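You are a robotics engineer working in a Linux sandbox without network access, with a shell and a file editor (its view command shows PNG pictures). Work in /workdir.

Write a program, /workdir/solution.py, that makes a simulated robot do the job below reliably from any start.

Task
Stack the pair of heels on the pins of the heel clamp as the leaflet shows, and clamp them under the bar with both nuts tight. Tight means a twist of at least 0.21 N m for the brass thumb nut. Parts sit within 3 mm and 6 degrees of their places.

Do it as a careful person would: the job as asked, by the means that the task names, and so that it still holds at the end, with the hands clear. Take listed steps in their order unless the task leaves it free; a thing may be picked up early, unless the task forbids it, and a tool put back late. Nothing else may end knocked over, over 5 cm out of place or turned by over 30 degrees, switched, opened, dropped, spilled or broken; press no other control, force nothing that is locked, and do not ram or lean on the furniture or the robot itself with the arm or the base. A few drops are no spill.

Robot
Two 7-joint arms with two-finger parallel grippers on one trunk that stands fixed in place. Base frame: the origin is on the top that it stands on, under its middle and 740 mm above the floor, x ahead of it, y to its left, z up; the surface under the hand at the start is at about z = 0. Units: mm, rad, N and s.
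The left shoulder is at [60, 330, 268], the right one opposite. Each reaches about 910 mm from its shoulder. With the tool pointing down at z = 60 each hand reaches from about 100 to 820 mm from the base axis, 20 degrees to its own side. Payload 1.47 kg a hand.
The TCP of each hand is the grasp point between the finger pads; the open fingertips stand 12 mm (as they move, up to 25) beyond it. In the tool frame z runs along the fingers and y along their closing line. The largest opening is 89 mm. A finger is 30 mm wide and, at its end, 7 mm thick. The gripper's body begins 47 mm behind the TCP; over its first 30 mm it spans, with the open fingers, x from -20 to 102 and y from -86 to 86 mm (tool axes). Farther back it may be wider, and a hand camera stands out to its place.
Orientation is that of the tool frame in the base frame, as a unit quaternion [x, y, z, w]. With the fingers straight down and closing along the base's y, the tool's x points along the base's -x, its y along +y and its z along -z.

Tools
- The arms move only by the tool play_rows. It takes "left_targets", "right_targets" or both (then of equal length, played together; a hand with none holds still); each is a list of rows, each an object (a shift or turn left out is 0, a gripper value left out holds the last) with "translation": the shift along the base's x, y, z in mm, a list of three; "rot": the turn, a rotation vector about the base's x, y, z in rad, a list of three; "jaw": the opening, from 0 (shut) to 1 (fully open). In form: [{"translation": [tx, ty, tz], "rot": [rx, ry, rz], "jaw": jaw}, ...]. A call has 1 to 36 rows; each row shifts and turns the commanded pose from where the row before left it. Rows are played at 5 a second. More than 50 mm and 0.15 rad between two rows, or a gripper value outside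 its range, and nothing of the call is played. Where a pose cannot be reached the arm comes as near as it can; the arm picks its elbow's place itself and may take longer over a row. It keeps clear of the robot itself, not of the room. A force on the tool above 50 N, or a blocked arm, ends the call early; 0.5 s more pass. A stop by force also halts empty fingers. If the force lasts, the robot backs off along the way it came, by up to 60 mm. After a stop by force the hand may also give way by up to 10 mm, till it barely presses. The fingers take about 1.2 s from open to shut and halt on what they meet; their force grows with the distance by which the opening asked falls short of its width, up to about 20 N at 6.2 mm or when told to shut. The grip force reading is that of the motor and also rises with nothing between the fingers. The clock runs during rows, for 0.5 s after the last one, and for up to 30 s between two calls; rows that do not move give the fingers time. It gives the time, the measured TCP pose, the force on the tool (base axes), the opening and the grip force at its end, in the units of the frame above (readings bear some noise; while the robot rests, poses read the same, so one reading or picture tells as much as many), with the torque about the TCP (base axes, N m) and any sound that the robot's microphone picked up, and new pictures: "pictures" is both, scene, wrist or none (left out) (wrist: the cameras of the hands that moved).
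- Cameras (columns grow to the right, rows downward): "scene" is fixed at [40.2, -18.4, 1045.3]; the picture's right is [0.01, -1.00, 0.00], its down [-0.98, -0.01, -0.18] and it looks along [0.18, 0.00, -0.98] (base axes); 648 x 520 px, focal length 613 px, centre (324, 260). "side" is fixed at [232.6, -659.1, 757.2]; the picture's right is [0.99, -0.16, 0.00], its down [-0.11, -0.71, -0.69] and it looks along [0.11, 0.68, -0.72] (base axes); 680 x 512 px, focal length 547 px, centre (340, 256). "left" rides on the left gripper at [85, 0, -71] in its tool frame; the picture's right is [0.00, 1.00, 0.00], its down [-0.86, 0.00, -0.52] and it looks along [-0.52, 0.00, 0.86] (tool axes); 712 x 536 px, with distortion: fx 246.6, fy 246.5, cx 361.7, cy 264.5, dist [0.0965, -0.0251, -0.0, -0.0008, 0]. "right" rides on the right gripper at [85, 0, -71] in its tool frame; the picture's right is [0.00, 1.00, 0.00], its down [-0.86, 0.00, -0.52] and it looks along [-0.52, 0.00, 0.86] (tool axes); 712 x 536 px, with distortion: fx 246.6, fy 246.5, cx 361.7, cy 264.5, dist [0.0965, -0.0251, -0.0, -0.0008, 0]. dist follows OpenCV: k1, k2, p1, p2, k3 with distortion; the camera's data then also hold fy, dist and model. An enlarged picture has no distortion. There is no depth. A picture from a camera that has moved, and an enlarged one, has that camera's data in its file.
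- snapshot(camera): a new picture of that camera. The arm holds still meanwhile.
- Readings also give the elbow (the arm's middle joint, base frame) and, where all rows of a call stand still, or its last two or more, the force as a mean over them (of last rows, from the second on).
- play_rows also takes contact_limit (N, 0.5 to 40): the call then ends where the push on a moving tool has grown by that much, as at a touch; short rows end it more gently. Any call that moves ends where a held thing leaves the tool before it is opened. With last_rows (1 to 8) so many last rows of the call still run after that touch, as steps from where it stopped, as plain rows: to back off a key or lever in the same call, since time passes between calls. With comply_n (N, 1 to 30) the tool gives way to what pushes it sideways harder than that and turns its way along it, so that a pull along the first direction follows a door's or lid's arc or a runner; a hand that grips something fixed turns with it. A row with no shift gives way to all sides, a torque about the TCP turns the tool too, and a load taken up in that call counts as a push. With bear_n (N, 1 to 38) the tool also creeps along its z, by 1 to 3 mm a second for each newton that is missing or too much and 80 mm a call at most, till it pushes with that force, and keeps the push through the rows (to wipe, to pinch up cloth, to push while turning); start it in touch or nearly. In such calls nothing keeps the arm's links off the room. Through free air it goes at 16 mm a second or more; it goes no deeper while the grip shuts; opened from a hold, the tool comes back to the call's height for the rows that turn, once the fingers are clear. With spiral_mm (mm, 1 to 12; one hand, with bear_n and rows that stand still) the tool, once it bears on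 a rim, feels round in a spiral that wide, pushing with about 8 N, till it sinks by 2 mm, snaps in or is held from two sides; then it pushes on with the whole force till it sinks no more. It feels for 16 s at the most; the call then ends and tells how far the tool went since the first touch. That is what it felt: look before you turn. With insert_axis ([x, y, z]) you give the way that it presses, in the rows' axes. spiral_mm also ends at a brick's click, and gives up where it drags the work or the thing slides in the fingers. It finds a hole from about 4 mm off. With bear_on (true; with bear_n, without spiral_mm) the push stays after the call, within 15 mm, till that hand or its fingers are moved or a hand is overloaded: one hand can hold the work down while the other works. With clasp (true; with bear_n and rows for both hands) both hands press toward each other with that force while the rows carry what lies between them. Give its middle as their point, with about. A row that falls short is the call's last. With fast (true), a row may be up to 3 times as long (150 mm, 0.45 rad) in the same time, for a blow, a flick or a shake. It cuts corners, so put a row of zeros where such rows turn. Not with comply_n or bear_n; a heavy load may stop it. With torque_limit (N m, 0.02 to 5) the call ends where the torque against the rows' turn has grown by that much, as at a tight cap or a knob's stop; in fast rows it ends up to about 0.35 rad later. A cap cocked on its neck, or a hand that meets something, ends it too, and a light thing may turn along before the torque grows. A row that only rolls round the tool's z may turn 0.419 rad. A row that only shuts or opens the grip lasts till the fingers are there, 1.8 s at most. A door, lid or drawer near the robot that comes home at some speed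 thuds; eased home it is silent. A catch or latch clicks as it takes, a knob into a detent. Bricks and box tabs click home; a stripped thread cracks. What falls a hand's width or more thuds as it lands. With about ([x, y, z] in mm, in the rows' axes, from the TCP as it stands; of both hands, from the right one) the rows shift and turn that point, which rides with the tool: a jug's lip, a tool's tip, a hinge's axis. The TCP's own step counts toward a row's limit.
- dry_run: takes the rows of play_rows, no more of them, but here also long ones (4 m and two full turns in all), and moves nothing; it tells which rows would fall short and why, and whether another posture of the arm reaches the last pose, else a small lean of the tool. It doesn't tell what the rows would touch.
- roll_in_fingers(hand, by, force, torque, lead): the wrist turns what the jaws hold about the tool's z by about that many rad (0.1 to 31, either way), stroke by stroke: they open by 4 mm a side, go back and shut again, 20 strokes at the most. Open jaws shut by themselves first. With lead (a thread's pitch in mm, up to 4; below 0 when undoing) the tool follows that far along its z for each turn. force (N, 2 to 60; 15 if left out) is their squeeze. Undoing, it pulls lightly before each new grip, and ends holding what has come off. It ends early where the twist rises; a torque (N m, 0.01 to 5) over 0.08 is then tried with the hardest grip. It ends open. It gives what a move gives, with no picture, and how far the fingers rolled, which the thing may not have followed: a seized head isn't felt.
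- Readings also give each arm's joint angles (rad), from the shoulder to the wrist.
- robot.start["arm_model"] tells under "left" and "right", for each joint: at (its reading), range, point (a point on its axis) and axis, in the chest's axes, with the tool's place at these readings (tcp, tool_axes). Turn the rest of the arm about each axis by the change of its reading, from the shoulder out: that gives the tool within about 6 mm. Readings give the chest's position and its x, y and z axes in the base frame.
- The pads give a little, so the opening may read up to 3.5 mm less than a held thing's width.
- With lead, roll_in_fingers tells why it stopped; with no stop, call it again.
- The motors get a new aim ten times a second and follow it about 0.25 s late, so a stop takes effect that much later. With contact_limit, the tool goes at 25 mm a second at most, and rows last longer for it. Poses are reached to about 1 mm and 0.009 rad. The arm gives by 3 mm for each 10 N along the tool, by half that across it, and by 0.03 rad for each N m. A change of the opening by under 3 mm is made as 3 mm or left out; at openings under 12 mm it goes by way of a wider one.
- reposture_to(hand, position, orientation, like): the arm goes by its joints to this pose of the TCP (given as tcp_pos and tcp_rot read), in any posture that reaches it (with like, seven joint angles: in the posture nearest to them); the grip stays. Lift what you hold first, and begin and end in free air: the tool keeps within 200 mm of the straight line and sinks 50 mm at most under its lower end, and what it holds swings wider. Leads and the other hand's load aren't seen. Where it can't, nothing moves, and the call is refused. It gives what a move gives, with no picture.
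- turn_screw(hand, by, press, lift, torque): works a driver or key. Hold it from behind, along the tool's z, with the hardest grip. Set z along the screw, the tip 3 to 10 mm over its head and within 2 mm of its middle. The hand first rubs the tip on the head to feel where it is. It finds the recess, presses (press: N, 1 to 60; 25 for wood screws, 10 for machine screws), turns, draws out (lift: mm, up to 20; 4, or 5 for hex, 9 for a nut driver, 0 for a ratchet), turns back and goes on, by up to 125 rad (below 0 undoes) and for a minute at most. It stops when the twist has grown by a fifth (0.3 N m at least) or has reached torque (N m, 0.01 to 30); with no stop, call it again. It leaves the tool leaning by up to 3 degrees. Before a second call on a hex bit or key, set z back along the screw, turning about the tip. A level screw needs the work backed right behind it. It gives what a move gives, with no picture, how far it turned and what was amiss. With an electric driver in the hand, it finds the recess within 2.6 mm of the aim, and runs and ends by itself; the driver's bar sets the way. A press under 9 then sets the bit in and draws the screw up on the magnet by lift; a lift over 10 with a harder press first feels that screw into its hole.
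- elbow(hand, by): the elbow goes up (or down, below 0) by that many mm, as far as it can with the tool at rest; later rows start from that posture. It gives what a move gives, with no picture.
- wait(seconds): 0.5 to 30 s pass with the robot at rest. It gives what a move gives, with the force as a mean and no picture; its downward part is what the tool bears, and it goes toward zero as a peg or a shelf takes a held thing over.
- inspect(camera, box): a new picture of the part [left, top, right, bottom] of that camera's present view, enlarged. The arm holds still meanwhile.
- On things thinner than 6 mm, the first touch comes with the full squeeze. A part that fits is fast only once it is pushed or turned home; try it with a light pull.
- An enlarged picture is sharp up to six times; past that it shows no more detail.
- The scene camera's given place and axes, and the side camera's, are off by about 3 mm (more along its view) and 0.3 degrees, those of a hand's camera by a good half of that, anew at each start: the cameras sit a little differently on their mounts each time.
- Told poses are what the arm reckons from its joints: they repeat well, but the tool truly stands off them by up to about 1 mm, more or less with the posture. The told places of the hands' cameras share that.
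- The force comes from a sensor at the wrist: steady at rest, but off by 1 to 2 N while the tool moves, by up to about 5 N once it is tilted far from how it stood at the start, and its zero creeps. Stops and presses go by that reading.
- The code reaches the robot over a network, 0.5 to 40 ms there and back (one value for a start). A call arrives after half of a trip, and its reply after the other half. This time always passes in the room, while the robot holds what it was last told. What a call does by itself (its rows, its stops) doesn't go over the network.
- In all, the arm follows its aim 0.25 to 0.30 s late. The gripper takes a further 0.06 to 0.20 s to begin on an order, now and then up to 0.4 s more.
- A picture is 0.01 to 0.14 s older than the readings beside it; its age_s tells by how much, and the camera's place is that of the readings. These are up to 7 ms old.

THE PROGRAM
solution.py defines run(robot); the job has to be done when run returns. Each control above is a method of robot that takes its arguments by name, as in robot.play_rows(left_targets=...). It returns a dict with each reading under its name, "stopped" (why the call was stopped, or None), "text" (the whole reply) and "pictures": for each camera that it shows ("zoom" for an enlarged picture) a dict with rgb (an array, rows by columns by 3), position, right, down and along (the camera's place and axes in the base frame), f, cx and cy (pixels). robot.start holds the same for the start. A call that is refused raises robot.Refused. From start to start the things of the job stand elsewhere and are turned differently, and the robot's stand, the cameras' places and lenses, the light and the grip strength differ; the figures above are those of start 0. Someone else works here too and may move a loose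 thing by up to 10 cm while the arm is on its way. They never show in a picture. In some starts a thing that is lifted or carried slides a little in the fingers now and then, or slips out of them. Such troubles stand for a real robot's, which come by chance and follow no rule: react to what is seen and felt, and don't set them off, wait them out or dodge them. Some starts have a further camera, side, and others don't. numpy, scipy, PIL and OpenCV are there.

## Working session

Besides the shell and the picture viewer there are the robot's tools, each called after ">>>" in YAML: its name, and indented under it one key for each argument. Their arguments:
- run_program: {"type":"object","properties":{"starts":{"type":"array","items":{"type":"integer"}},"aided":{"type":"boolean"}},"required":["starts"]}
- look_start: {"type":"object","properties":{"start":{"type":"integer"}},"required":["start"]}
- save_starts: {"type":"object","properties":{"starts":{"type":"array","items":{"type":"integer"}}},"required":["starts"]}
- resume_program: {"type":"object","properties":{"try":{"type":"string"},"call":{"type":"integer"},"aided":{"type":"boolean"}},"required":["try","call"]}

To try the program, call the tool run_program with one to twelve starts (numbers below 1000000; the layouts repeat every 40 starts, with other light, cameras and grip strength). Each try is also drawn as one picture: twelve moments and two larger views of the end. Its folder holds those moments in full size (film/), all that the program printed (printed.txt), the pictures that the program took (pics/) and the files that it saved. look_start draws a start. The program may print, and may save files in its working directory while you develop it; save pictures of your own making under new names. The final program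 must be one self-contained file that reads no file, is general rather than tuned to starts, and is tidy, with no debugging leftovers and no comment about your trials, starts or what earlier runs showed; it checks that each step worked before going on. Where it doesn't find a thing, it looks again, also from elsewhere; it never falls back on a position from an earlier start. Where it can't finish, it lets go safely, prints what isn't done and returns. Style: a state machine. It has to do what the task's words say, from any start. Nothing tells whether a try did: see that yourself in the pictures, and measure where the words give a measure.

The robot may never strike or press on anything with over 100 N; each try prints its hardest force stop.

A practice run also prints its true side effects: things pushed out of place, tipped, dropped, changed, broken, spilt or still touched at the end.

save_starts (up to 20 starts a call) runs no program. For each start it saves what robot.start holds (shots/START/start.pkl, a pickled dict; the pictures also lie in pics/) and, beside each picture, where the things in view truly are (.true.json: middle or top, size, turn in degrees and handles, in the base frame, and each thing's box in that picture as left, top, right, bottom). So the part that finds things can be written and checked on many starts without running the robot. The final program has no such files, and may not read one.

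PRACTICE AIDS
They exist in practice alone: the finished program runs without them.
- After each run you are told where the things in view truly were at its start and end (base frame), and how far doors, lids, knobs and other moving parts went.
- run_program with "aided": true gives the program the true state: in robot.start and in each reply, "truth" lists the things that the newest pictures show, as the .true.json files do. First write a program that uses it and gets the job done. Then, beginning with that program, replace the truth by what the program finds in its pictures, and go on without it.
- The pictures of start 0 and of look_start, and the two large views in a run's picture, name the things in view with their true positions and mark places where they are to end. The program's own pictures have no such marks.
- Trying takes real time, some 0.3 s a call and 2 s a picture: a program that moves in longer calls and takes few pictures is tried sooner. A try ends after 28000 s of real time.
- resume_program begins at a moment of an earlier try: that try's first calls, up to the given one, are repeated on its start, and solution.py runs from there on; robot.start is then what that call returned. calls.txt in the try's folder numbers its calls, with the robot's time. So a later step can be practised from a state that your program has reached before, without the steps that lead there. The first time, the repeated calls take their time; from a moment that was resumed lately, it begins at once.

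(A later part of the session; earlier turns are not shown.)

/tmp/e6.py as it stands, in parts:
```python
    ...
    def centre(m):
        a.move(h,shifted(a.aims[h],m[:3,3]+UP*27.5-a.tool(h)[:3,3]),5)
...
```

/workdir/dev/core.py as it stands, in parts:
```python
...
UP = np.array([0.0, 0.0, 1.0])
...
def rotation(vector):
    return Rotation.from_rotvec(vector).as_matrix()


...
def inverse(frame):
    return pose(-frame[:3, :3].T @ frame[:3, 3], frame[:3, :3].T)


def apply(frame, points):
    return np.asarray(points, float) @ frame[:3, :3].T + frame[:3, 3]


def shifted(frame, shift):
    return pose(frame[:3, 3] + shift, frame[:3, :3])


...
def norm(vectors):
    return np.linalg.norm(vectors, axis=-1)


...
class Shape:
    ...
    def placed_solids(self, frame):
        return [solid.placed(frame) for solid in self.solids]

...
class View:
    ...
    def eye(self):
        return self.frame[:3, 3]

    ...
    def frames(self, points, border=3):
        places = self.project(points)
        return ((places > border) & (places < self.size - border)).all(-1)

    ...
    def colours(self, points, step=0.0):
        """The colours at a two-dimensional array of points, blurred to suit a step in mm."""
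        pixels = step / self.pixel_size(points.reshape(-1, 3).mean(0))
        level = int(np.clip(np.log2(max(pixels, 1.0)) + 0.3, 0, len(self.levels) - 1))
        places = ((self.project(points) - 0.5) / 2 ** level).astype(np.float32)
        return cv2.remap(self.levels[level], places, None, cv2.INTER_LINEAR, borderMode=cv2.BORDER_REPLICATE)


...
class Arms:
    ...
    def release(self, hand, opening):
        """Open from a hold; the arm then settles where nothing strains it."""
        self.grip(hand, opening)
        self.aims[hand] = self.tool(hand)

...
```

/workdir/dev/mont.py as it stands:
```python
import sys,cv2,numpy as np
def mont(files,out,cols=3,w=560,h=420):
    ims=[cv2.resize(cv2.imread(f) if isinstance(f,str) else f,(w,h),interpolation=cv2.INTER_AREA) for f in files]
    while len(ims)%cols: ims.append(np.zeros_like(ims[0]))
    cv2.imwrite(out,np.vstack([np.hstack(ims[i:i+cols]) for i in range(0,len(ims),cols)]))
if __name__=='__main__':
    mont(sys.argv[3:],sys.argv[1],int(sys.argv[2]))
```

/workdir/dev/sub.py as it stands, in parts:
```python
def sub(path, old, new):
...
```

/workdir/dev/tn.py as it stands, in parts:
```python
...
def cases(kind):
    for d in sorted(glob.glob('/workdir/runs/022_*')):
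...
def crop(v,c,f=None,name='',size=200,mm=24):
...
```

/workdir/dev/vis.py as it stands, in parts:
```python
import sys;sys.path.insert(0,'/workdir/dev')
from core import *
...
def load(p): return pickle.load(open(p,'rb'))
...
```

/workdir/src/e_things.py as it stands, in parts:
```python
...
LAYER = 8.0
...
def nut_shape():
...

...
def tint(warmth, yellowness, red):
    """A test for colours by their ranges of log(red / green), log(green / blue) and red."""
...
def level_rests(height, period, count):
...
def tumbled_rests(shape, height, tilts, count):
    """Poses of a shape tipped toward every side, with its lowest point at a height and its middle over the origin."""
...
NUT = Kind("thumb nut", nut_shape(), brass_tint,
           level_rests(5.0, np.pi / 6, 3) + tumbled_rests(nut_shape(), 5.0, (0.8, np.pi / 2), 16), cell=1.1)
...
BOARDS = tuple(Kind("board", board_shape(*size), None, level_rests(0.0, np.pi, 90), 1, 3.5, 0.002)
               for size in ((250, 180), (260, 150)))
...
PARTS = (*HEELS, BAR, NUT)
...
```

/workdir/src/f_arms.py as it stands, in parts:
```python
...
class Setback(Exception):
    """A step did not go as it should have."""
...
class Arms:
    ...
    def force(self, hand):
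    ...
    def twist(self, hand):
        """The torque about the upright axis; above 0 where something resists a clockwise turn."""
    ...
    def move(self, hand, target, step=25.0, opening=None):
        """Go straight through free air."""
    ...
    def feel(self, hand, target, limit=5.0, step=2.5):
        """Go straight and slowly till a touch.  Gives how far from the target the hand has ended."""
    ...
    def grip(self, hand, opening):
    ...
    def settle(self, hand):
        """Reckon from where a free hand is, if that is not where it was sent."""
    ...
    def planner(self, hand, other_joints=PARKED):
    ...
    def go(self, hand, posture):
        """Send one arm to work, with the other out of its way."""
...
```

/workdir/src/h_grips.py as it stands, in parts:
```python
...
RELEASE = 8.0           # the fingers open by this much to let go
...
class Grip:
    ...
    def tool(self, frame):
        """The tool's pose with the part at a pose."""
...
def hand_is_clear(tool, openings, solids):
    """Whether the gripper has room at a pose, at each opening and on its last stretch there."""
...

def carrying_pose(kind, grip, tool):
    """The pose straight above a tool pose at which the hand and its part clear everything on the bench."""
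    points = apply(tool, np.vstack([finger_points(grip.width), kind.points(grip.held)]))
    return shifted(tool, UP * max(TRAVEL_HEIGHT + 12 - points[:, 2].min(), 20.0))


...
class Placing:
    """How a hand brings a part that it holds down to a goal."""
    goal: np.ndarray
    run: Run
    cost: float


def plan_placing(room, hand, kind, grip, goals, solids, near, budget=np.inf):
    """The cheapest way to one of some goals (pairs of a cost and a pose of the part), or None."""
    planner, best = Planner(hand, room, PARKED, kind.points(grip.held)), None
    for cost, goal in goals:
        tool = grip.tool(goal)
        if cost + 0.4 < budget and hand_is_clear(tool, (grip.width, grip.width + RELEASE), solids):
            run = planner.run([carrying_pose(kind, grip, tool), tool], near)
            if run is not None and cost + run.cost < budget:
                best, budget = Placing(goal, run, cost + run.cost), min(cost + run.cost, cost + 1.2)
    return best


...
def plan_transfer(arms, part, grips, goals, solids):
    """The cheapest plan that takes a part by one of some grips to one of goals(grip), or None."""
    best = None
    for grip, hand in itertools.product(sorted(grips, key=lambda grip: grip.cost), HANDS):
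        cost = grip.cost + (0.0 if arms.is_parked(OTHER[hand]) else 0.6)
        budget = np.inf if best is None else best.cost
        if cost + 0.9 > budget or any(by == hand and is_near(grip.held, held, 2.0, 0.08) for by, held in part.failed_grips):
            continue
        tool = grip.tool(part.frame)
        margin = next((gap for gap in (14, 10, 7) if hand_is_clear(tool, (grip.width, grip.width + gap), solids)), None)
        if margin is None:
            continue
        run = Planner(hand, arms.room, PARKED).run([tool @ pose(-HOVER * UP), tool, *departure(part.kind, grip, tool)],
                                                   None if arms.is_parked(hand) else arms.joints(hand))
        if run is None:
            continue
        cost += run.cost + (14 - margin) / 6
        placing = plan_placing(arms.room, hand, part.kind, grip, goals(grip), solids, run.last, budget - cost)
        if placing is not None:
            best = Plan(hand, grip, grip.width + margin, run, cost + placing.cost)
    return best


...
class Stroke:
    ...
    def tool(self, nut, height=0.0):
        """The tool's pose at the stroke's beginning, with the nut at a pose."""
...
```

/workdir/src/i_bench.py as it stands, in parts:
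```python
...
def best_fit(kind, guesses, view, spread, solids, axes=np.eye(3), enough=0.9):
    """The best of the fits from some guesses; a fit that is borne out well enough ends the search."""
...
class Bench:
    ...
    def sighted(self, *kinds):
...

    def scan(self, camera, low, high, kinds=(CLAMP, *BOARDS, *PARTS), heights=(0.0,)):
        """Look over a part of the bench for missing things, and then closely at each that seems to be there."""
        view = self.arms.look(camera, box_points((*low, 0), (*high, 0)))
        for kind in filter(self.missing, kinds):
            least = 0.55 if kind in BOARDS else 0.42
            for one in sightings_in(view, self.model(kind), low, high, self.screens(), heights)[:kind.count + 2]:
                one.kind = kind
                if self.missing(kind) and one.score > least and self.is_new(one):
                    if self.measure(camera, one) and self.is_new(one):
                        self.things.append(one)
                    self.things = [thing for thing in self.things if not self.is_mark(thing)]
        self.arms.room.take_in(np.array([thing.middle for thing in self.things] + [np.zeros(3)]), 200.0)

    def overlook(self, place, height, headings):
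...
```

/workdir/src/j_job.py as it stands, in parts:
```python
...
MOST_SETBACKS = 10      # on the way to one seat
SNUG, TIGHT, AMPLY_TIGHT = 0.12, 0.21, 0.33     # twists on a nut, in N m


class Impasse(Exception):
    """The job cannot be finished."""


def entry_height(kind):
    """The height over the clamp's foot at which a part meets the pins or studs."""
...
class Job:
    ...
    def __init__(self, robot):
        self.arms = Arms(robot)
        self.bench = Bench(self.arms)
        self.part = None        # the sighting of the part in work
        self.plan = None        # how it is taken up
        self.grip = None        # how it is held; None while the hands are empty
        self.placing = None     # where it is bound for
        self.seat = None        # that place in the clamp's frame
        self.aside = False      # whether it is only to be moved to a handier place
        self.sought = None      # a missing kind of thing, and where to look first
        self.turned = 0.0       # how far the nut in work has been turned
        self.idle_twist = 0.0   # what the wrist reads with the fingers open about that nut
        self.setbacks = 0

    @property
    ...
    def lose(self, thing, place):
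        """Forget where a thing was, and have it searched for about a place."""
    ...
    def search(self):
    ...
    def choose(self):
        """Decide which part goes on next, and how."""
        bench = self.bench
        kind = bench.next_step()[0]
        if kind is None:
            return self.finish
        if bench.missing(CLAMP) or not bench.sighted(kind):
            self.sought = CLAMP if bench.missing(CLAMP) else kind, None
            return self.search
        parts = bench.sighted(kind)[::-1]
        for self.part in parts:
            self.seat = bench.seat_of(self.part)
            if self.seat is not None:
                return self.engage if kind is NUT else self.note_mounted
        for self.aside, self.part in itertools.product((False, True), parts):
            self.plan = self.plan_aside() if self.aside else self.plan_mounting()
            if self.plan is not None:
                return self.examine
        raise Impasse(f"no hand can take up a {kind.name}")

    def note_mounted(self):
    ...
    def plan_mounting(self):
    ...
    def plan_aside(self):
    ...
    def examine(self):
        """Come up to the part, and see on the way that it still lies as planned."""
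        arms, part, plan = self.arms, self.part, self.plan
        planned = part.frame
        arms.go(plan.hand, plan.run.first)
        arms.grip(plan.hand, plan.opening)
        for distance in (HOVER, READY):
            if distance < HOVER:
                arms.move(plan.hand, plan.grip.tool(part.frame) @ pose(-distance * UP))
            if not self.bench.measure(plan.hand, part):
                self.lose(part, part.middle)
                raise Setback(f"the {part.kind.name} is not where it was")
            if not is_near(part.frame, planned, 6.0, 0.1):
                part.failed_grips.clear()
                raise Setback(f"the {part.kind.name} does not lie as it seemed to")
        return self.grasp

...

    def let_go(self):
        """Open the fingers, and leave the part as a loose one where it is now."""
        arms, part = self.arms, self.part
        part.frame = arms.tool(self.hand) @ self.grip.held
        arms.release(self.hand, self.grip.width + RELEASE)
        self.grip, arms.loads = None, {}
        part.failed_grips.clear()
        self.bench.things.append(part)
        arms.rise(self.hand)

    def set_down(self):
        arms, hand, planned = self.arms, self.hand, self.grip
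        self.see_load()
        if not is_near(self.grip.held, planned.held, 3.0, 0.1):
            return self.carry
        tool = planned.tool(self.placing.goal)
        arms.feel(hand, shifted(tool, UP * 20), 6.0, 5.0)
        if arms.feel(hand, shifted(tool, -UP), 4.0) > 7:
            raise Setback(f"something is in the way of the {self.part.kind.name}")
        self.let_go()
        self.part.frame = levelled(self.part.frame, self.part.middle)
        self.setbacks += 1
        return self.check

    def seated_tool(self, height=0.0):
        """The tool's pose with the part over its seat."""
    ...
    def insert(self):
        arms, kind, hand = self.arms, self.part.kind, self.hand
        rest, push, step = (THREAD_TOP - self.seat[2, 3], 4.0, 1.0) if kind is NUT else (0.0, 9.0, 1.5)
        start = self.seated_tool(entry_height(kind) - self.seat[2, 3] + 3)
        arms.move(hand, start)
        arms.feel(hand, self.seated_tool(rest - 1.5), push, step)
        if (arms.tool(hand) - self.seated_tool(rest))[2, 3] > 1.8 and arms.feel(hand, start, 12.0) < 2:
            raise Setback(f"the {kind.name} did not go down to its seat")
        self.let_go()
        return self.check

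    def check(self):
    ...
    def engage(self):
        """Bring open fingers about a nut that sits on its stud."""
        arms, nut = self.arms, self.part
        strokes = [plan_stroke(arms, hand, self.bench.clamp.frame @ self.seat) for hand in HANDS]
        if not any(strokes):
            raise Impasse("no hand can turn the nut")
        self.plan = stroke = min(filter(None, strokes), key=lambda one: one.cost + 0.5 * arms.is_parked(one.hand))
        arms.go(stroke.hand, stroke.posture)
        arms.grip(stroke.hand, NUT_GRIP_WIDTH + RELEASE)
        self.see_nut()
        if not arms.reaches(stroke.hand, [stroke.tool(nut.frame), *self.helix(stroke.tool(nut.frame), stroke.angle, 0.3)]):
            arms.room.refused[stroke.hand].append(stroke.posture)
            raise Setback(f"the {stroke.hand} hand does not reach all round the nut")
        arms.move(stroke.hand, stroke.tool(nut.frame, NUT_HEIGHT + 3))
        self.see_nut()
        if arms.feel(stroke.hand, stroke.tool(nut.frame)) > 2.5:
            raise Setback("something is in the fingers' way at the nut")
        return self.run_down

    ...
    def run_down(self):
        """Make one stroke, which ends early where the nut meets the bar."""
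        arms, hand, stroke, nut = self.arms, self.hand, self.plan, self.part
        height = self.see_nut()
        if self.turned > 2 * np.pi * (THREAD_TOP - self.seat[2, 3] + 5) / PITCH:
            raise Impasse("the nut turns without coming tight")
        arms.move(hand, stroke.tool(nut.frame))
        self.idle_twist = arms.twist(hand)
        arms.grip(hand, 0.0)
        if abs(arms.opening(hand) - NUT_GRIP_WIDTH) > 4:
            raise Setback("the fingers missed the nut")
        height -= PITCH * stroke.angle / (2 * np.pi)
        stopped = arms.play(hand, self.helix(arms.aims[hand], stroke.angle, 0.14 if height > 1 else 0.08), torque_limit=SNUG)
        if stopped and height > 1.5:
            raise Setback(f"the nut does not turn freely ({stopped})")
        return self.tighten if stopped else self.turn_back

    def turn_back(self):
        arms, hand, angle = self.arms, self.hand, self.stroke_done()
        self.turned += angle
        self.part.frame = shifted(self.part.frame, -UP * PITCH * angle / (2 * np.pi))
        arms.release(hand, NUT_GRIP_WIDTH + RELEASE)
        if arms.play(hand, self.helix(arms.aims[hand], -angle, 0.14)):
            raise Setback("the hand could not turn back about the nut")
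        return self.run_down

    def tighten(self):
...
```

```bash
cd /workdir && cat > /tmp/e1.py <<'EOF'
import sys; sys.path.insert(0,'/workdir/dev')
from sub import sub
J='/workdir/src/j_job.py';H='/workdir/src/h_grips.py';B='/workdir/src/i_bench.py'
s=open(J).read().replace('arms.release(','arms.grip(');open(J,'w').write(s)
sub(J,'''            raise Setback("the hand could not turn back about the nut")
''','''            raise Setback("the hand could not turn back about the nut")
        arms.settle(hand)
''')
# side-force relief
sub(J,'''        self.idle_twist = 0.0   # what the wrist reads with the fingers open about that nut
''','''        self.idle_twist = 0.0   # what the wrist reads with the fingers open about that nut
        self.relief = None      # how far the hand has given way to that nut's sideways pull
''')
sub(J,'''        arms.go(stroke.hand, stroke.posture)
''','''        self.relief = np.zeros(3)
        arms.go(stroke.hand, stroke.posture)
''')
sub(J,'''        arms.move(hand, stroke.tool(nut.frame))
        self.idle_twist = arms.twist(hand)
        arms.grip(hand, 0.0)
''','''        arms.move(hand, shifted(stroke.tool(nut.frame), self.relief))
        idle_force, self.idle_twist = arms.force(hand), arms.twist(hand)
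        arms.grip(hand, 0.0)
        first_force = arms.force(hand)
''')
sub(J,'''        if stopped and height > 1.5:
''','''        pull = (first_force + arms.force(hand)) / 2 - idle_force
        self.relief = np.clip(self.relief + GIVE * pull * (1, 1, 0), -2.5, 2.5)
        if stopped and height > 1.5:
''')
sub(J,'''SNUG, TIGHT, AMPLY_TIGHT = 0.12, 0.21, 0.33     # twists on a nut, in N m
''','''SNUG, TIGHT, AMPLY_TIGHT = 0.12, 0.21, 0.33     # twists on a nut, in N m
GIVE = 0.07             # in mm for each newton with which a nut pulls the hand sideways

# Where a part does not go on at once, it is tried again a little to each side.
PECKS = [np.zeros(3)] + [rotation(UP * 0.8 * np.pi * k)[:, 0] for k in range(5)]
''')
sub(J,'''        start = self.seated_tool(entry_height(kind) - self.seat[2, 3] + 3)
        arms.move(hand, start)
        arms.feel(hand, self.seated_tool(rest - 1.5), push, step)
        if (arms.tool(hand) - self.seated_tool(rest))[2, 3] > 1.8 and arms.feel(hand, start, 12.0) < 2:
            raise Setback(f"the {kind.name} did not go down to its seat")
        self.let_go()
        return self.check
''','''        for offset in PECKS:
            above = shifted(self.seated_tool(entry_height(kind) - self.seat[2, 3] + 3), offset)
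            arms.move(hand, above)
            arms.feel(hand, shifted(self.seated_tool(rest - 1.5), offset), push, step)
            if (arms.tool(hand) - self.seated_tool(rest))[2, 3] < 1.8 or arms.feel(hand, above, 12.0) > 2:
                self.let_go(self.placing.opening)
                return self.check
        raise Setback(f"the {kind.name} did not go down to its seat")
''')
sub(J,'''    def let_go(self):
''','''    def let_go(self, opening):
''')
sub(J,'''        arms.grip(self.hand, self.grip.width + RELEASE)
        self.grip, arms.loads = None, {}
''','''        arms.grip(self.hand, opening)
        self.grip, arms.loads = None, {}
''')
sub(J,'''        self.let_go()
        self.part.frame = levelled''','''        self.let_go(self.placing.opening)
        self.part.frame = levelled''')
sub(J,'''                self.let_go()
        return self.finish''','''                self.let_go(self.grip.width + RELEASE)
        return self.finish''')
sub(H,'''    goal: np.ndarray
    run: Run
''','''    goal: np.ndarray
    opening: float
    run: Run
''')
sub(H,'''        if cost + 0.4 < budget and hand_is_clear(tool, (grip.width, grip.width + RELEASE), solids):
            run = planner.run([carrying_pose(kind, grip, tool), tool], near)
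            if run is not None and cost + run.cost < budget:
                best, budget = Placing(goal, run, cost + run.cost), min(cost + run.cost, cost + 1.2)
''','''        margin = widest_margin(tool, grip, (RELEASE, 4.0), solids) if cost + 0.4 < budget else None
        if margin is not None:
            cost += (RELEASE - margin) / 8
            run = planner.run([carrying_pose(kind, grip, tool), tool], near)
            if run is not None and cost + run.cost < budget:
                best, budget = Placing(goal, grip.width + margin, run, cost + run.cost), min(cost + run.cost, cost + 1.2)
''')
sub(H,'''        margin = next((gap for gap in (14, 10, 7) if hand_is_clear(tool, (grip.width, grip.width + gap), solids)), None)
''','''        margin = widest_margin(tool, grip, (14, 10, 7), solids)
''')
sub(H,'''def carrying_pose(kind, grip, tool):
''','''def widest_margin(tool, grip, margins, solids):
    """The first of some margins by which the fingers have room to stand wider than a grip, or None."""
    return next((margin for margin in margins if hand_is_clear(tool, (grip.width, grip.width + margin), solids)), None)


def carrying_pose(kind, grip, tool):
''')
# choose
sub(J,'''        for self.aside, self.part in itertools.product((False, True), parts):
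            self.plan = self.plan_aside() if self.aside else self.plan_mounting()
            if self.plan is not None:
                return self.examine
        raise Impasse(f"no hand can take up a {kind.name}")
''','''        if self.setbacks > MOST_SETBACKS:
            raise Impasse(f"no {kind.name} comes to lie as it has to")
        for self.aside, self.part in itertools.product((False, True), parts):
            self.plan = self.plan_aside() if self.aside else self.plan_mounting()
            if self.plan is not None:
                return self.examine
        self.lose(self.part, self.part.middle)
        raise Setback(f"no hand can take up a {kind.name} as it seems to lie")
''')
sub(B,'''    def scan(self, camera''','''    def raise_onto_support(self, part, eye):
        """A far picture tells the distance poorly: a part that seems sunk into what it lies on is nearer."""
        corners = part.kind.shape.corners(part.frame)
        floors = np.zeros(len(corners))
        for board in self.sighted(*BOARDS):
            floors[(np.abs(apply(inverse(board.frame), corners)) < board.kind.high - 4)[:, :2].all(1)] = LAYER
        ray = eye - part.middle
        part.frame = shifted(part.frame, ray / ray[2] * max((floors - corners[:, 2]).max(), 0.0))

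    def scan(self, camera''')
sub(B,'''                        self.things.append(one)
''','''                        self.things.append(one)
                        if kind in PARTS:
                            self.raise_onto_support(one, view.eye)
''')
EOF
python3 /tmp/e1.py && ./build.sh dev/rec.py src/z_run.py && python3 -c "import solution" && rm -f log.txt; cat dev/tn.py dev/t15.py dev/t17.py dev/t18.py dev/t19.py; ls runs/022_start9 | head -40
```

```text
from vis import *
import re
def cases(kind):
    for d in sorted(glob.glob('/workdir/runs/022_*')):
        L=open(d+'/log.txt').read();c=np.array(re.search(r'layout.*\[(.*)\]',L).group(1).split(),float)
        for n in re.findall(r'^'+kind+r' (\d+)',L,re.M): yield d.split('start')[1]+':'+n,getview(f'{d}/v{int(n):03d}.pkl'),c
def crop(v,c,f=None,name='',size=200,mm=24):
    H=int(mm/v.pixel_size(c));im=v.rgb[:,:,::-1].copy();x,y=v.project(c).astype(int)
    if f is not None: im=draw(v,NUT.shape,f,im)
    im=cv2.copyMakeBorder(im,H,H,H,H,0)[max(y,0):y+2*H,max(x,0):x+2*H];im=cv2.resize(im,(size,size),interpolation=cv2.INTER_AREA) if im.size else np.zeros((size,size,3),np.uint8)
    cv2.putText(im,name,(2,14),0,.5,(255,255,0),1);return im
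if __name__=='__main__':
    ims=[crop(v,c,None,n,150) for n,v,c in cases('zoom')];print(len(ims));mont(ims,'../view/a.png',11,150,150)
from st import *
from collections import Counter
import os
for run in ('012_start9','012_start22'):
    f=sorted(glob.glob(f'/workdir/runs/{run}/s*_choose.pkl'))[-1];job=state(run,int(os.path.basename(f)[1:5]),'choose');b=job.bench;a=job.arms
    print(run,[(t.kind.name,show(t.frame).round(1).tolist()) for t in b.things])
    for job.part in b.sighted(NUT):
        part=job.part
        if tilt_of(part.frame)<.4:continue
        t=time.time();p=job.plan_aside();print(show(part.frame),part.frame[:3,2],p and (p.hand,p.grip.cost,p.cost,p.opening),time.time()-t)
        sol=b.solids(part);spots=b.free_spots(part)
        for g in righting_grips(part.frame):
            tool=g.tool(part.frame)
            m=next((gap for gap in (14, 10, 7) if hand_is_clear(tool, (g.width, g.width + gap), sol)), None)
            fingers=apply(tool,finger_points(g.width+7))
            L=f'{g.cost:.1f} z{tool[:3,2]} x{tool[:3,0]} held{g.held[:3,3]} m{m} low{fingers[:,2].min():.1f} gap{min(s.gap(fingers,2.5).min() for s in sol):.1f} body{apply(tool,BODY_POINTS)[:,2].min():.0f}'
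            for h in HANDS:
                pl=Planner(h,a.room,PARKED)
                r=pl.run([tool @ pose(-HOVER * UP), tool, *departure(part.kind, g, tool)])
                L+=f' {h[0]}'+('+' if r else '-')
                if r:
                    q=plan_placing(a.room,h,NUT,g,resting_goals(part,g,spots),sol,r.last);L+=f'{show(q.goal).round()} c{q.cost:.1f}' if q else 'none'
            print('  ',L)
from tn import *
import core
from dataclasses import replace
# axis headings by layout
AX={9:(8.6,90),49:(8.6,90),13:(2,90),19:(83,90),31:(87,90),22:(7,48),62:(7,48),23:(90,47),38:(180,44),78:(180,44),8:(65,46)}
def guesses(s,c):
    hd,tl=np.radians(AX[s])
    for dh in (0,.25,-.25):
      for roll in (0,.17,.35):
        g=pose(matrix=rotation(UP*(hd+dh))@rotation((0,tl,0))@rotation(UP*roll));yield shifted(g,c-apply(g,NUT.middle))
if __name__=='__main__':
  C=[(n,v,c) for n,v,c in cases('zoom') if not n.startswith('59')]
  T={}
  for n,v,c in C:
    r=best_fit(NUT,list(guesses(int(n.split(':')[0]),c)),v,(4,4,4,.1,.1,.15),(),enough=2);T[n]=r.frame
  pickle.dump(T,open('/tmp/nutT.pkl','wb'))
  for hr,hh in ((9,6),(8.5,6),(8,6),(7.5,6),(7,6),(7.5,6.5),(7.5,7),(7.5,5.5),(8,7),(8,6.5)):
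    core.HUB_RADIUS,core.HUB_HEIGHT=hr,hh;K=replace(NUT,shape=nut_shape())
    S=[best_fit(K,[T[n]],v,(4,4,4,.1,.1,.15),()).support for n,v,c in C if AX[int(n.split(':')[0])][1]==90]
    print(hr,hh,np.mean(S).round(3),np.min(S).round(2))
from t17 import *
C=[(n,v,c) for n,v,c in cases('zoom') if not n.startswith('59')]
T={};S={}
for n,v,c in C:
    r=best_fit(NUT,list(guesses(int(n.split(':')[0]),c)),v,(4,4,4,.1,.1,.15),(),enough=2);T[n]=r.frame;S[n]=r.support
pickle.dump((T,S),open('/tmp/nutT.pkl','wb'))
print(' '.join(f'{n}={S[n]:.2f}' for n in S))
for s in AX:
    F=[T[n] for n in T if n.startswith(f'{s}:')];M=np.array([apply(f,NUT.middle) for f in F]);A=np.array([f[:3,2] for f in F])
    print(s,M.mean(0),M.std(0),A.mean(0),A.std(0))
from t17 import *
C=[(n,v,c) for n,v,c in cases('zoom') if not n.startswith('59')]
T,S=load('/tmp/nutT.pkl');rng=np.random.default_rng(int(sys.argv[1]));bad=[];t=time.time()
for n,v,c in C:
    m=c+rng.normal(size=3)*(3,3,2)
    r=measured(Sighting(NUT,pose(m-NUT.middle),0),v,())
    d=norm(apply(r.frame,NUT.middle)-apply(T[n],NUT.middle));a=np.degrees(np.arccos(np.clip(r.frame[:3,2]@T[n][:3,2],-1,1)))
    if d>4 or a>6 or r.support<LEAST_SUPPORT: bad.append(f'{n}: d{d:.0f} a{a:.0f} s{r.support:.2f}/{S[n]:.2f}')
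print(len(bad),bad,(time.time()-t)/len(C))
calls.txt
film
film.png
log.txt
pics
printed.txt
s0000_prepare.pkl
solution.py
v001.pkl
v002.pkl
v003.pkl
v004.pkl
v005.pkl
v006.pkl
v007.pkl
v008.pkl
v009.pkl
v010.pkl
v011.pkl
v012.pkl
v013.pkl
v014.pkl
v015.pkl
v016.pkl
```

```bash
cd /workdir/dev && cat vis.py && sed -i 's/LEAST_SUPPORT/NUT.proof/' t19.py && python3 tn.py && ls /tmp/nutT.pkl && time python3 t19.py 0
```

```text
import sys;sys.path.insert(0,'/workdir/dev')
from core import *
import pickle,time,glob
from truth import truth
from mont import mont
np.set_printoptions(precision=2,suppress=True,linewidth=170)
def draw(view,shape,frame,im=None,col=(0,255,0),solids=(),scale=1):
    if im is None: im=cv2.resize(np.clip(view.levels[0],0,255).astype(np.uint8)[:,:,::-1].copy(),None,fx=scale,fy=scale,interpolation=cv2.INTER_CUBIC)
    p,t,w=shape.seen_edges(frame,view.eye); ok=view.shows(p,solids)
    for a,b,k in zip(view.project(p-t*.3),view.project(p+t*.3),ok):
        if a[0]>-1000 and b[0]>-1000: cv2.line(im,tuple(np.rint((a*scale-.5)*16).astype(int).tolist()),tuple(np.rint((b*scale-.5)*16).astype(int).tolist()),col if k else (0,0,255),1,cv2.LINE_AA,4)
    return im
def show(f): return np.r_[f[:3,3],np.degrees(yaw_of(f)),np.degrees(tilt_of(f))]
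def load(p): return pickle.load(open(p,'rb'))
def getview(path):
    d=load(path);pic=d['pic'];pic['rgb']=cv2.imdecode(pic['rgb'],1)
    v=View(pic,d['frame'] if 'frame' in d else shifted(camera_pose(pic),d['shift']),[Solid(*s) for s in d['solids']],d['capsules']);v.tool=d['tool'];v.camera=d['camera'];v.opening=d['opening'];v.rgb=pic['rgb'];return v
84
/tmp/nutT.pkl
18 ['13:10: d2 a0 s0.61/0.67', '13:12: d4 a0 s0.57/0.79', '19:12: d13 a90 s0.39/0.74', '19:13: d13 a175 s0.40/0.85', '22:13: d6 a41 s0.48/0.88', '31:16: d8 a3 s0.47/0.77', '49:8: d16 a170 s0.36/0.74', '49:10: d10 a6 s0.34/0.79', '49:12: d7 a89 s0.30/0.85', '49:14: d28 a171 s0.37/0.72', '49:15: d11 a104 s0.27/0.78', '62:13: d7 a41 s0.46/0.86', '62:15: d17 a136 s0.29/0.80', '9:8: d24 a171 s0.54/0.75', '9:10: d5 a83 s0.31/0.73', '9:12: d12 a6 s0.31/0.76', '9:13: d16 a134 s0.34/0.78', '9:14: d13 a93 s0.39/0.73'] 0.7813843473211511
real	1m4.387s
user	1m3.165s
sys	0m0.904s
```

View /workdir/view/a.png

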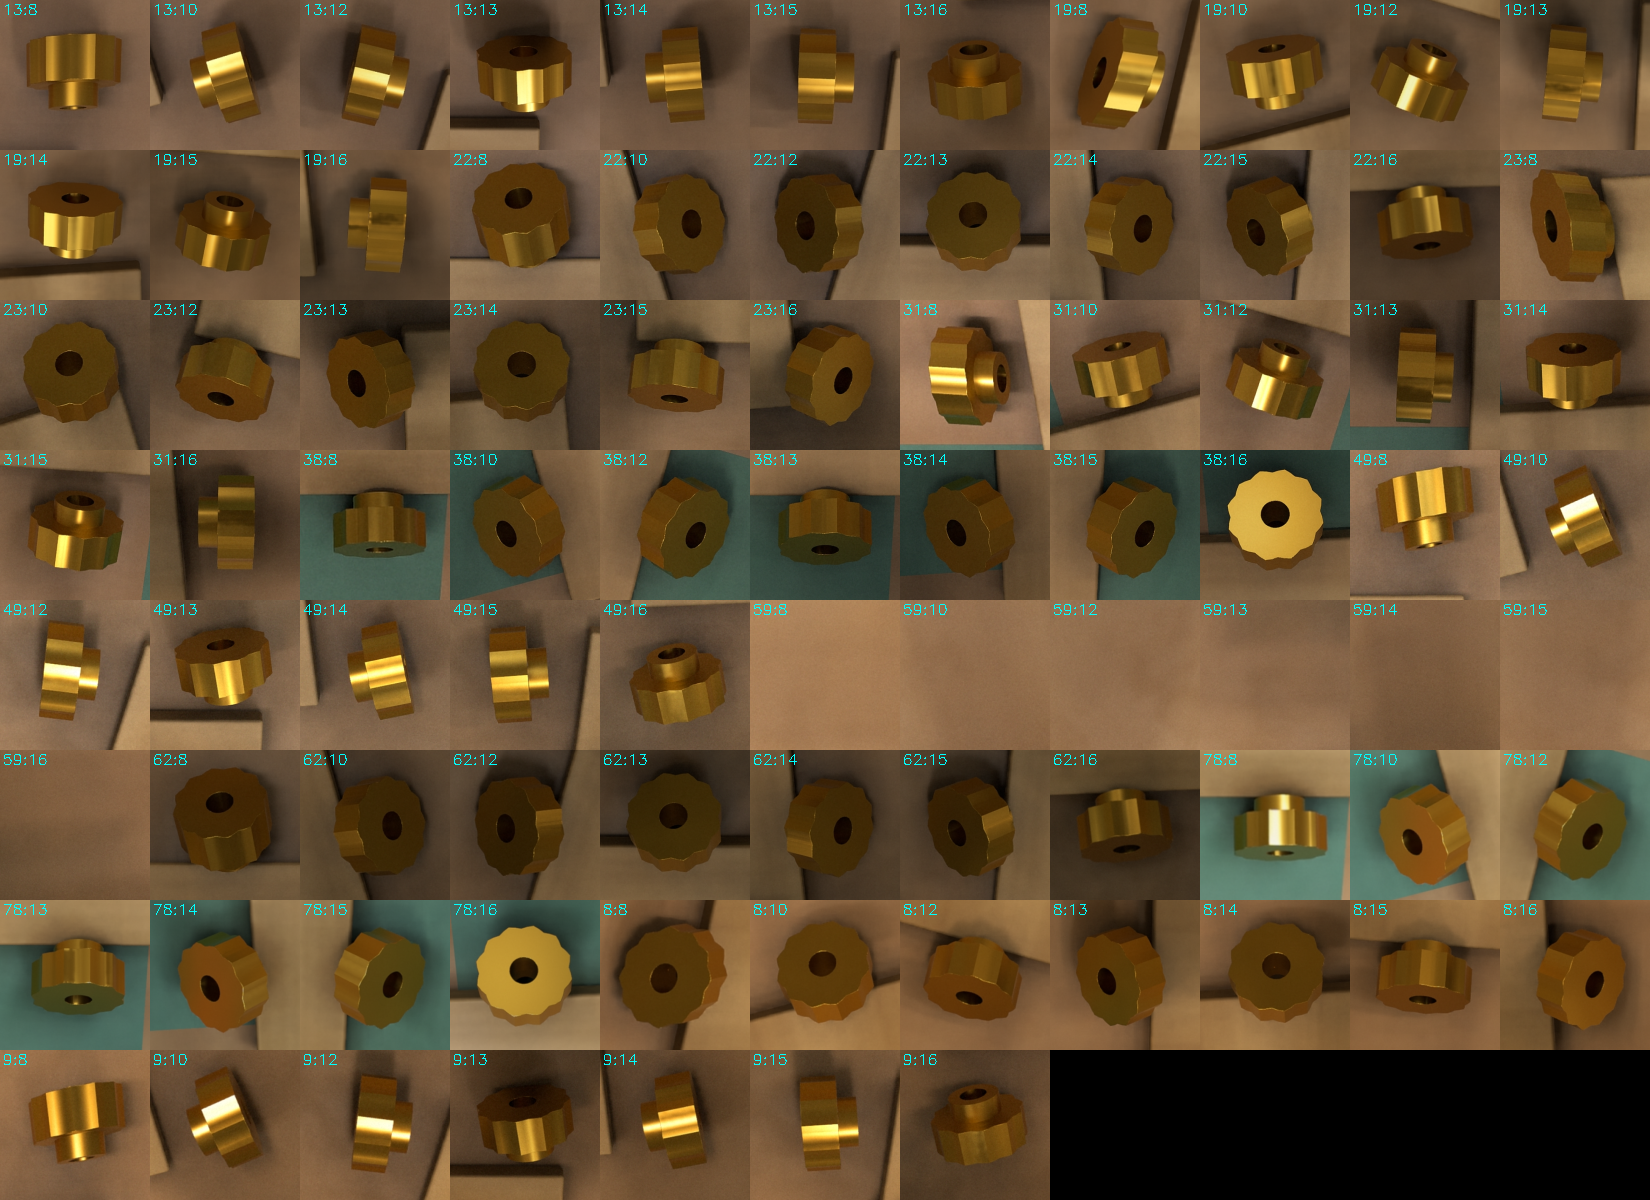

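```bash
cd /workdir/dev && cat > t28.py <<'EOF'
from tn import *
ims=[]
for kind in ('zoom','wide'):
  C=[(n,v,c) for n,v,c in cases(kind) if not n.startswith('59')];print(kind,len(C))
  for n,v,c in (C[::3] if kind=='zoom' else C):
    a=v.levels[0]+4;y=np.log(a[...,1]/a[...,2]);rgb=v.rgb
    ims.append(crop(v,c,None,n,110,30))
    v.rgb=np.repeat(np.clip(y*170,0,255).astype(np.uint8)[...,None],3,2);ims.append(crop(v,c,None,'',110,30))
mont(ims,'../view/a.png',14,110,110)
EOF
python3 t28.py
```

```text
zoom 77
wide 33
```

View /workdir/view/a.png

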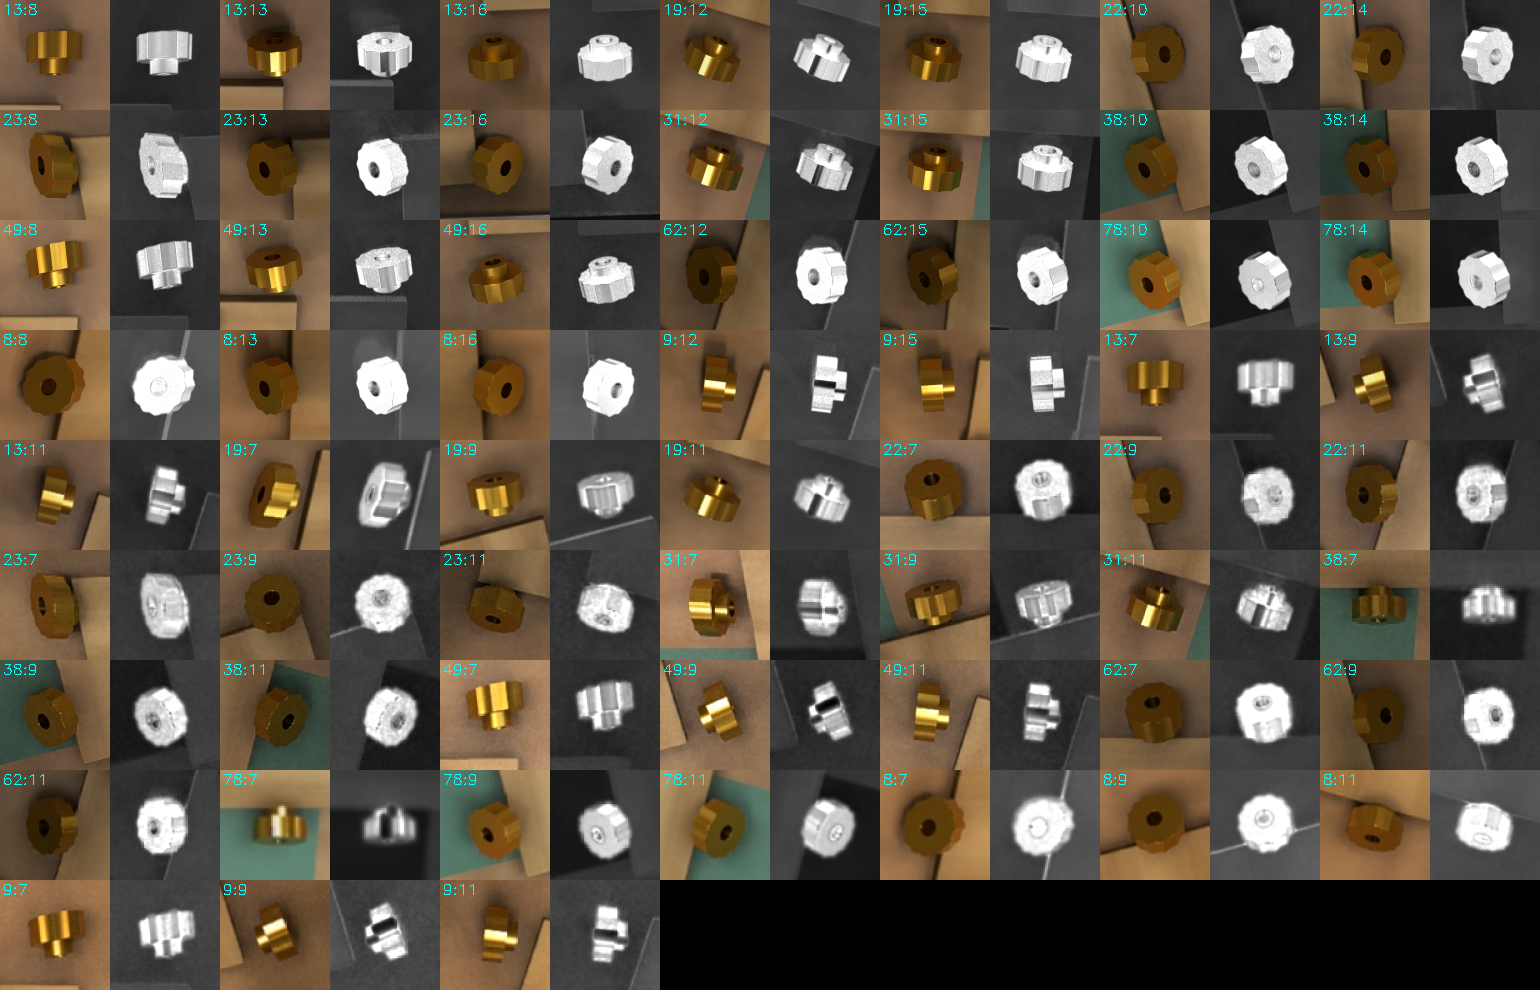

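```bash
cd /workdir/dev && cat > t29.py <<'EOF'
from t17 import *
C=[(n,v,c) for n,v,c in cases('zoom') if not n.startswith('59')]
T,S=load('/tmp/nutT.pkl')
def likeness(view,kind,rests,centre,radius,cell=1.0):
    """(score, pose) by how well a kind's colour fills the silhouette, and nothing about it."""
    half=int((kind.radius+12)/cell)
    steps=np.arange(-int(radius/cell)-half,int(radius/cell)+half+1)*cell
    grid=np.dstack([*np.meshgrid(centre[0]+steps,centre[1]+steps),np.full((len(steps),)*2,centre[2])])
    matches=(kind.tint(view.colours(grid,cell))*view.frames(grid)).astype(np.float32)
    found=[]
    for rest in rests:
        inside=np.zeros((2*half+1,)*2,np.float32)
        for solid in kind.shape.placed_solids(shifted(rest,(*centre[:2],0))):
            rays=solid.corners-view.eye
            flat=(view.eye+rays*(centre[2]-view.eye[2])/rays[:,2:]-centre)[:,:2]/cell+half
            cv2.fillConvexPoly(inside,cv2.convexHull(np.rint(flat*16).astype(np.int32)),1.0,cv2.LINE_8,4)
        near=cv2.dilate(inside,np.ones((int(9/cell),)*2))
        both=cv2.matchTemplate(matches,inside,cv2.TM_CCORR);sc=both/(inside.sum()+cv2.matchTemplate(matches,near,cv2.TM_CCORR)-both)
        r,c=np.unravel_index(sc.argmax(),sc.shape)
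        found.append((sc[r,c],shifted(rest,(*grid[r+half,c+half,:2],0))))
    return sorted(found,key=lambda x:-x[0])
R32=level_rests(0.0,np.pi/6,3)+tumbled_rests(nut_shape(),0.0,(0.8,np.pi/2),32)
def A(view,middle,n=8,cell=1.2):
    guesses=[g for _,g in search(view,NUT.shape,R32,middle,14,cell,None,n)[:n]]
    return best_fit(NUT,guesses,view,(6,6,6,.15,.15,.15),())
def Bm(view,middle,n=8):
    guesses=[g for _,g in likeness(view,NUT,R32,middle,14)[:n]]
    return best_fit(NUT,guesses,view,(6,6,6,.15,.15,.15),())
if __name__=='__main__':
  for name in sys.argv[1:]:
    f=eval(name);rng=np.random.default_rng(0);bad=[];t=time.time();ss=[]
    for n,v,c in C:
        m=c+rng.normal(size=3)*(3,3,2)
        r=f(v,m);ss.append(r.support-S[n])
        d=norm(apply(r.frame,NUT.middle)-apply(T[n],NUT.middle));a=np.degrees(np.arccos(np.clip(r.frame[:3,2]@T[n][:3,2],-1,1)))
        if d>4 or a>6 or r.support<NUT.proof: bad.append(f'{n}: d{d:.0f} a{a:.0f} s{r.support:.2f}/{S[n]:.2f}')
    print(name,len(bad),bad,np.mean(ss).round(3),(time.time()-t)/len(C))
EOF
(python3 t29.py A &  python3 t29.py Bm; wait); sed -n 1,45p ../src/b_solid.py
```

```text
A 12 ['13:8: d16 a1 s0.32/0.76', '19:12: d4 a32 s0.40/0.74', '31:8: d8 a96 s0.34/0.82', '31:12: d7 a94 s0.36/0.77', '31:16: d18 a174 s0.36/0.77', '49:8: d20 a9 s0.50/0.74', '49:14: d1 a0 s0.57/0.72', '49:15: d13 a1 s0.37/0.78', '78:8: d6 a91 s0.40/0.78', '9:8: d18 a171 s0.54/0.75', '9:10: d6 a91 s0.33/0.73', '9:13: d5 a83 s0.35/0.78'] -0.061 0.7902808065538283
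Bm 1 ['49:14: d1 a0 s0.56/0.72'] -0.008 1.0304677145821708


class Solid:
    """A convex prism: an anticlockwise outline between two heights, set in a frame."""

    def __init__(self, outline, bottom, top, frame=np.eye(4)):
        outline = np.asarray(outline, float)
        self.outline, self.bottom, self.top, self.frame = outline, bottom, top, frame
        along = unit(np.roll(outline, -1, 0) - outline)
        sides = np.column_stack([along[:, 1], -along[:, 0], np.zeros(len(outline))])
        offsets = np.r_[(sides[:, :2] * outline).sum(1), top, -bottom]
        self.normals = np.vstack([sides, UP, -UP]) @ frame[:3, :3].T
        self.offsets = offsets + self.normals @ frame[:3, 3]
        self.corners = apply(frame, [(x, y, z) for z in (bottom, top) for x, y in outline])

    def placed(self, frame):
        return Solid(self.outline, self.bottom, self.top, frame @ self.frame)

    def gap(self, points, widening=0.0):
        """How far points lie outside (a lower bound; below 0 inside), with the outline widened."""
        heights = points @ self.normals.T - self.offsets
        return np.maximum(heights[..., :-2].max(-1) - widening, heights[..., -2:].max(-1))

    def crossed(self, starts, ends, margin=0.0):
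        """Which of the segments pass through the solid, grown by a margin."""
        room = self.offsets + margin - starts @ self.normals.T
        rate = (ends - starts) @ self.normals.T
        where = room / np.where(np.abs(rate) < 1e-9, 1e-9, rate)
        enter = np.where(rate <= -1e-9, where, 0.0).max(-1)
        leave = np.where(rate > -1e-9, where, 1.0).min(-1)
        return enter < leave


def circle(radius, centre=(0, 0), count=24):
    angles = np.arange(count) * 2 * np.pi / count
    return np.column_stack([np.cos(angles), np.sin(angles)]) * radius + centre


def rectangle(x_low, x_high, y_low, y_high):
    return np.array([(x_low, y_low), (x_high, y_low), (x_high, y_high), (x_low, y_high)], float)


def segment_distance(a, b, c, d):
    """Distance between the segments a-b and c-d."""
    u, v, w = b - a, d - c, a - c
```

```bash
cd /workdir && ls runs | tr '\n' ' '; cat dev/truth.py; cat dev/st.py; grep -n "fit\|==" runs/023_start125/log.txt | head -40
```

```text
003_start0 004_start0 005_start0 006_start2 007_start20 008_start14 008_start22 008_start29 008_start31 008_start38 008_start9 009_start22 009_start9 010_start24 010_start26 011_start24 012_start11 012_start16 012_start22 012_start24 012_start26 012_start4 012_start7 012_start9 013_start4 014_start24 015_start24 016_start24 017_start24 018_start24 019_start24 020_start24 021_start24 022_start13 022_start19 022_start22 022_start23 022_start31 022_start38 022_start49 022_start59 022_start62 022_start78 022_start8 022_start9 023_start120 023_start121 023_start122 023_start125 023_start130 023_start134 023_start136 023_start137 023_start154 023_start156 024_start0 024_start1 024_start2 024_start3 024_start4 024_start5 import json,glob,numpy as np
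def truth(s):
    out=[]
    for c in ['scene','side','left','right']:
        try: T=json.load(open(f'/workdir/shots/{s}/pics/000_{c}.true.json'))['things']
        except FileNotFoundError: continue
        for t in T:
            if 'size' in t and not any(o['name']==t['name'] and o['centre']==t['centre'] for o in out): out.append(t)
    return out
if __name__=='__main__':
    sizes={}
    for s in range(40):
        T=truth(s)
        L=f'{s} n={len(T)} '
        for t in T:
            sizes.setdefault(t['name'],set()).add(tuple(t['size']))
            if t['name'] in('heel clamp','heel leaflet','clamp bar'): L+=f"{t['name'].split()[-1][:4]}{[int(x) for x in t['centre'][:2]]}@{int(t['yaw'])} "
        for t in T:
            if t['tilt']: L+=f"| {t['name'].split()[0]} {t['name'].split()[-1]} t{t['tilt']} z{t['foot_top_z']} "
        print(L)
    print(sizes)
from vis import *
import core,io
_NAMED={'kind:'+k.name+str(i):k for i,k in enumerate((CLAMP,*BOARDS,*PARTS))}
_NAMED.update({f'seat{i}{j}':s for i,(k,ss) in enumerate(STEPS) for j,s in enumerate(ss)})
class _Un(pickle.Unpickler):
    def persistent_load(s,k): return None if k=='robot' else getattr(core,k[6:]) if k.startswith('class:') else _NAMED[k]
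def state(run,call,name='*'):
    f=sorted(glob.glob(f'/workdir/runs/{run}/s{call:04d}_{name}.pkl'))[0]
    job=_Un(open(f,'rb')).load()[0]
    job.arms.room.__dict__.setdefault('refused',{h:[] for h in HANDS})
    job.arms.loads={h:v for h,v in job.arms.loads.items() if v is not None}
    return job
1:== prepare c0 t0.0 cpu2 None 
2:   fit fingers v[5] [512.87 -26.21 285.28 174.45 179.83] sup0.77 seen1.00 moved[-1.13  1.49  0.48] 0.37
3:   fit fingers v[6] [ 355.98 -532.92  349.71   -0.44  179.89] sup0.96 seen1.00 moved[-0.82 -0.42 -1.09] 0.02
4:== survey c2 t0.0 cpu5 None 
8:   fit board v[8] [ 291.73 -530.61   -1.91    0.05    0.19] sup0.79 seen1.00 moved[-0.19 -0.16 -0.54] 0.2
9:   fit wide lift v[9] [ 189.67 -575.48    9.31  171.17   10.9 ] sup0.42 seen1.00 moved[ 2.97 -0.5   2.4 ] 8.9
10:   fit rubber tip v[10] [ 265.37 -469.01    8.57 -118.85    0.04] sup0.94 seen1.00 moved[ 0.71 -0.88  2.06] 0.1
11:   fit rubber tip v[11] [  78.35 -495.97   -0.17 -140.89    0.06] sup0.97 seen1.00 moved[-3.    0.68 -3.45] 1.5
12:   fit bar v[12] [ 280.4  -577.9     8.94  170.98    0.54] sup0.98 seen0.97 moved[-0.02 -0.24  0.75] 0.5
13:   fit thumb nut v[13] [ 386.44 -511.14    9.78   33.32    0.34] sup0.88 seen1.00 moved[ 0.86 -3.49  4.67] 30.9
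14:   fit thumb nut v[14] [ 406.26 -466.23    9.38    4.11    0.2 ] sup0.88 seen1.00 moved[-0.32 -1.74  3.54] 1.4
17:   fit assembly v[15] [ 263.91 -288.48   -0.03   35.01    0.02] sup0.80 seen1.00 moved[-1.79 -1.08 -0.03] 0.99
18:   fit assembly v[15] [ 263.91 -288.48   -0.04   35.01    0.02] sup0.80 seen1.00 moved[-1.79  0.52 -0.04] 0.99
19:   fit assembly v[15] [ 263.9  -288.48   -0.05   35.01    0.02] sup0.80 seen1.00 moved[ 1.2  -1.08 -0.05] 0.99
20:   fit assembly v[15] [ 263.9  -288.48   -0.04   35.01    0.02] sup0.80 seen1.00 moved[ 1.2   0.52 -0.04] 0.99
21:   fit assembly v[15] [ 335.36 -237.2    -0.17   36.3     0.  ] sup0.38 seen0.99 moved[ 0.66  1.4  -0.17] 0.30
22:   fit assembly v[16] [ 264.19 -288.71   -0.02   35.02    0.13] sup0.78 seen1.00 moved[ 0.28 -0.23  0.03] 0.11
23:   fit assembly v[16] [ 264.17 -288.73   -0.07   35.04    0.22] sup0.78 seen1.00 moved[-0.01 -0.02 -0.05] 0.09
24:   fit clamp v[16] [ 264.17 -288.73   -0.07   35.04    0.22] sup0.78 seen1.00 moved[ 0.27 -0.25 -0.03] 0.2
25:   fit board v[17] [296.21 -52.68  -0.35  -0.72   0.55] sup0.68 seen1.00 moved[ 0.07 -0.27 -1.04] 0.5
26:   fit wide lift v[18] [ 155.65 -119.54    5.49   -7.21   10.4 ] sup0.91 seen1.00 moved[ 0.07 -1.61  1.86] 8.2
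27:   fit medium lift v[19] [ 396.58 -104.3     8.53   87.44    0.38] sup0.94 seen1.00 moved[ 0.22 -1.38  1.58] 0.9
28:   fit narrow lift v[20] [292.75 -98.62   8.25 -87.85   0.3 ] sup0.94 seen1.00 moved[ 0.61 -1.21  1.05] 0.4
29:   fit narrow lift v[21] [ 400.09 -513.03   -0.1    90.01   11.54] sup0.42 seen0.71 moved[ 0.98 -1.51 -4.49] 10.4
32:   fit wide lift v[23] [417.36  12.11   8.5   65.33   0.39] sup0.99 seen0.93 moved[-0.05  0.01  0.31] 0.6
33:   fit medium lift v[24] [ 319.12   -2.25    8.11 -110.56    0.67] sup0.90 seen1.00 moved[0.3  0.12 0.93] 0.6
34:   fit narrow lift v[25] [216.67 -33.48   8.48 160.07   0.24] sup0.95 seen1.00 moved[ 0.18 -0.01  0.02] 1.4
35:== choose c28 t45.4 cpu40 None 
36:== examine c28 t45.4 cpu40 wide lift left grip0.0 cost1.1
41:   fit wide lift v[26] [416.85  11.66   8.31  65.57   0.25] sup0.94 seen1.00 moved[-0.51 -0.46 -0.19] 0.4
43:   fit wide lift v[27] [417.62  11.71   8.2   65.53   0.33] sup0.93 seen1.00 moved[ 0.77  0.05 -0.11] 0.1
44:== grasp c35 t64.3 cpu41 wide lift 
50:== carry c40 t72.8 cpu41 wide lift 
52:== align c41 t75.3 cpu41 wide lift 
53:   fit wide lift v[28] [ 301.12 -261.77   96.66   35.06    0.7 ] sup0.89 seen0.88 moved[0.43 0.55 0.15] 0.8
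54:   fit assembly v[29] [ 263.7  -288.09    0.37   35.21    0.14] sup0.80 seen0.51 moved[-0.48  0.64  0.44] 0.19
56:   fit wide lift v[30] [ 299.48 -263.61   46.53   35.05    0.29] sup0.90 seen0.88 moved[0.01 0.   0.02] 0.0
57:   fit assembly v[31] [ 263.64 -288.93    0.84   35.18    0.1 ] sup0.83 seen0.59 moved[-0.06 -0.84  0.47] 0.07
58:== insert c46 t77.1 cpu42 wide lift 
63:== recover c49 t81.5 cpu42 wide lift 
```

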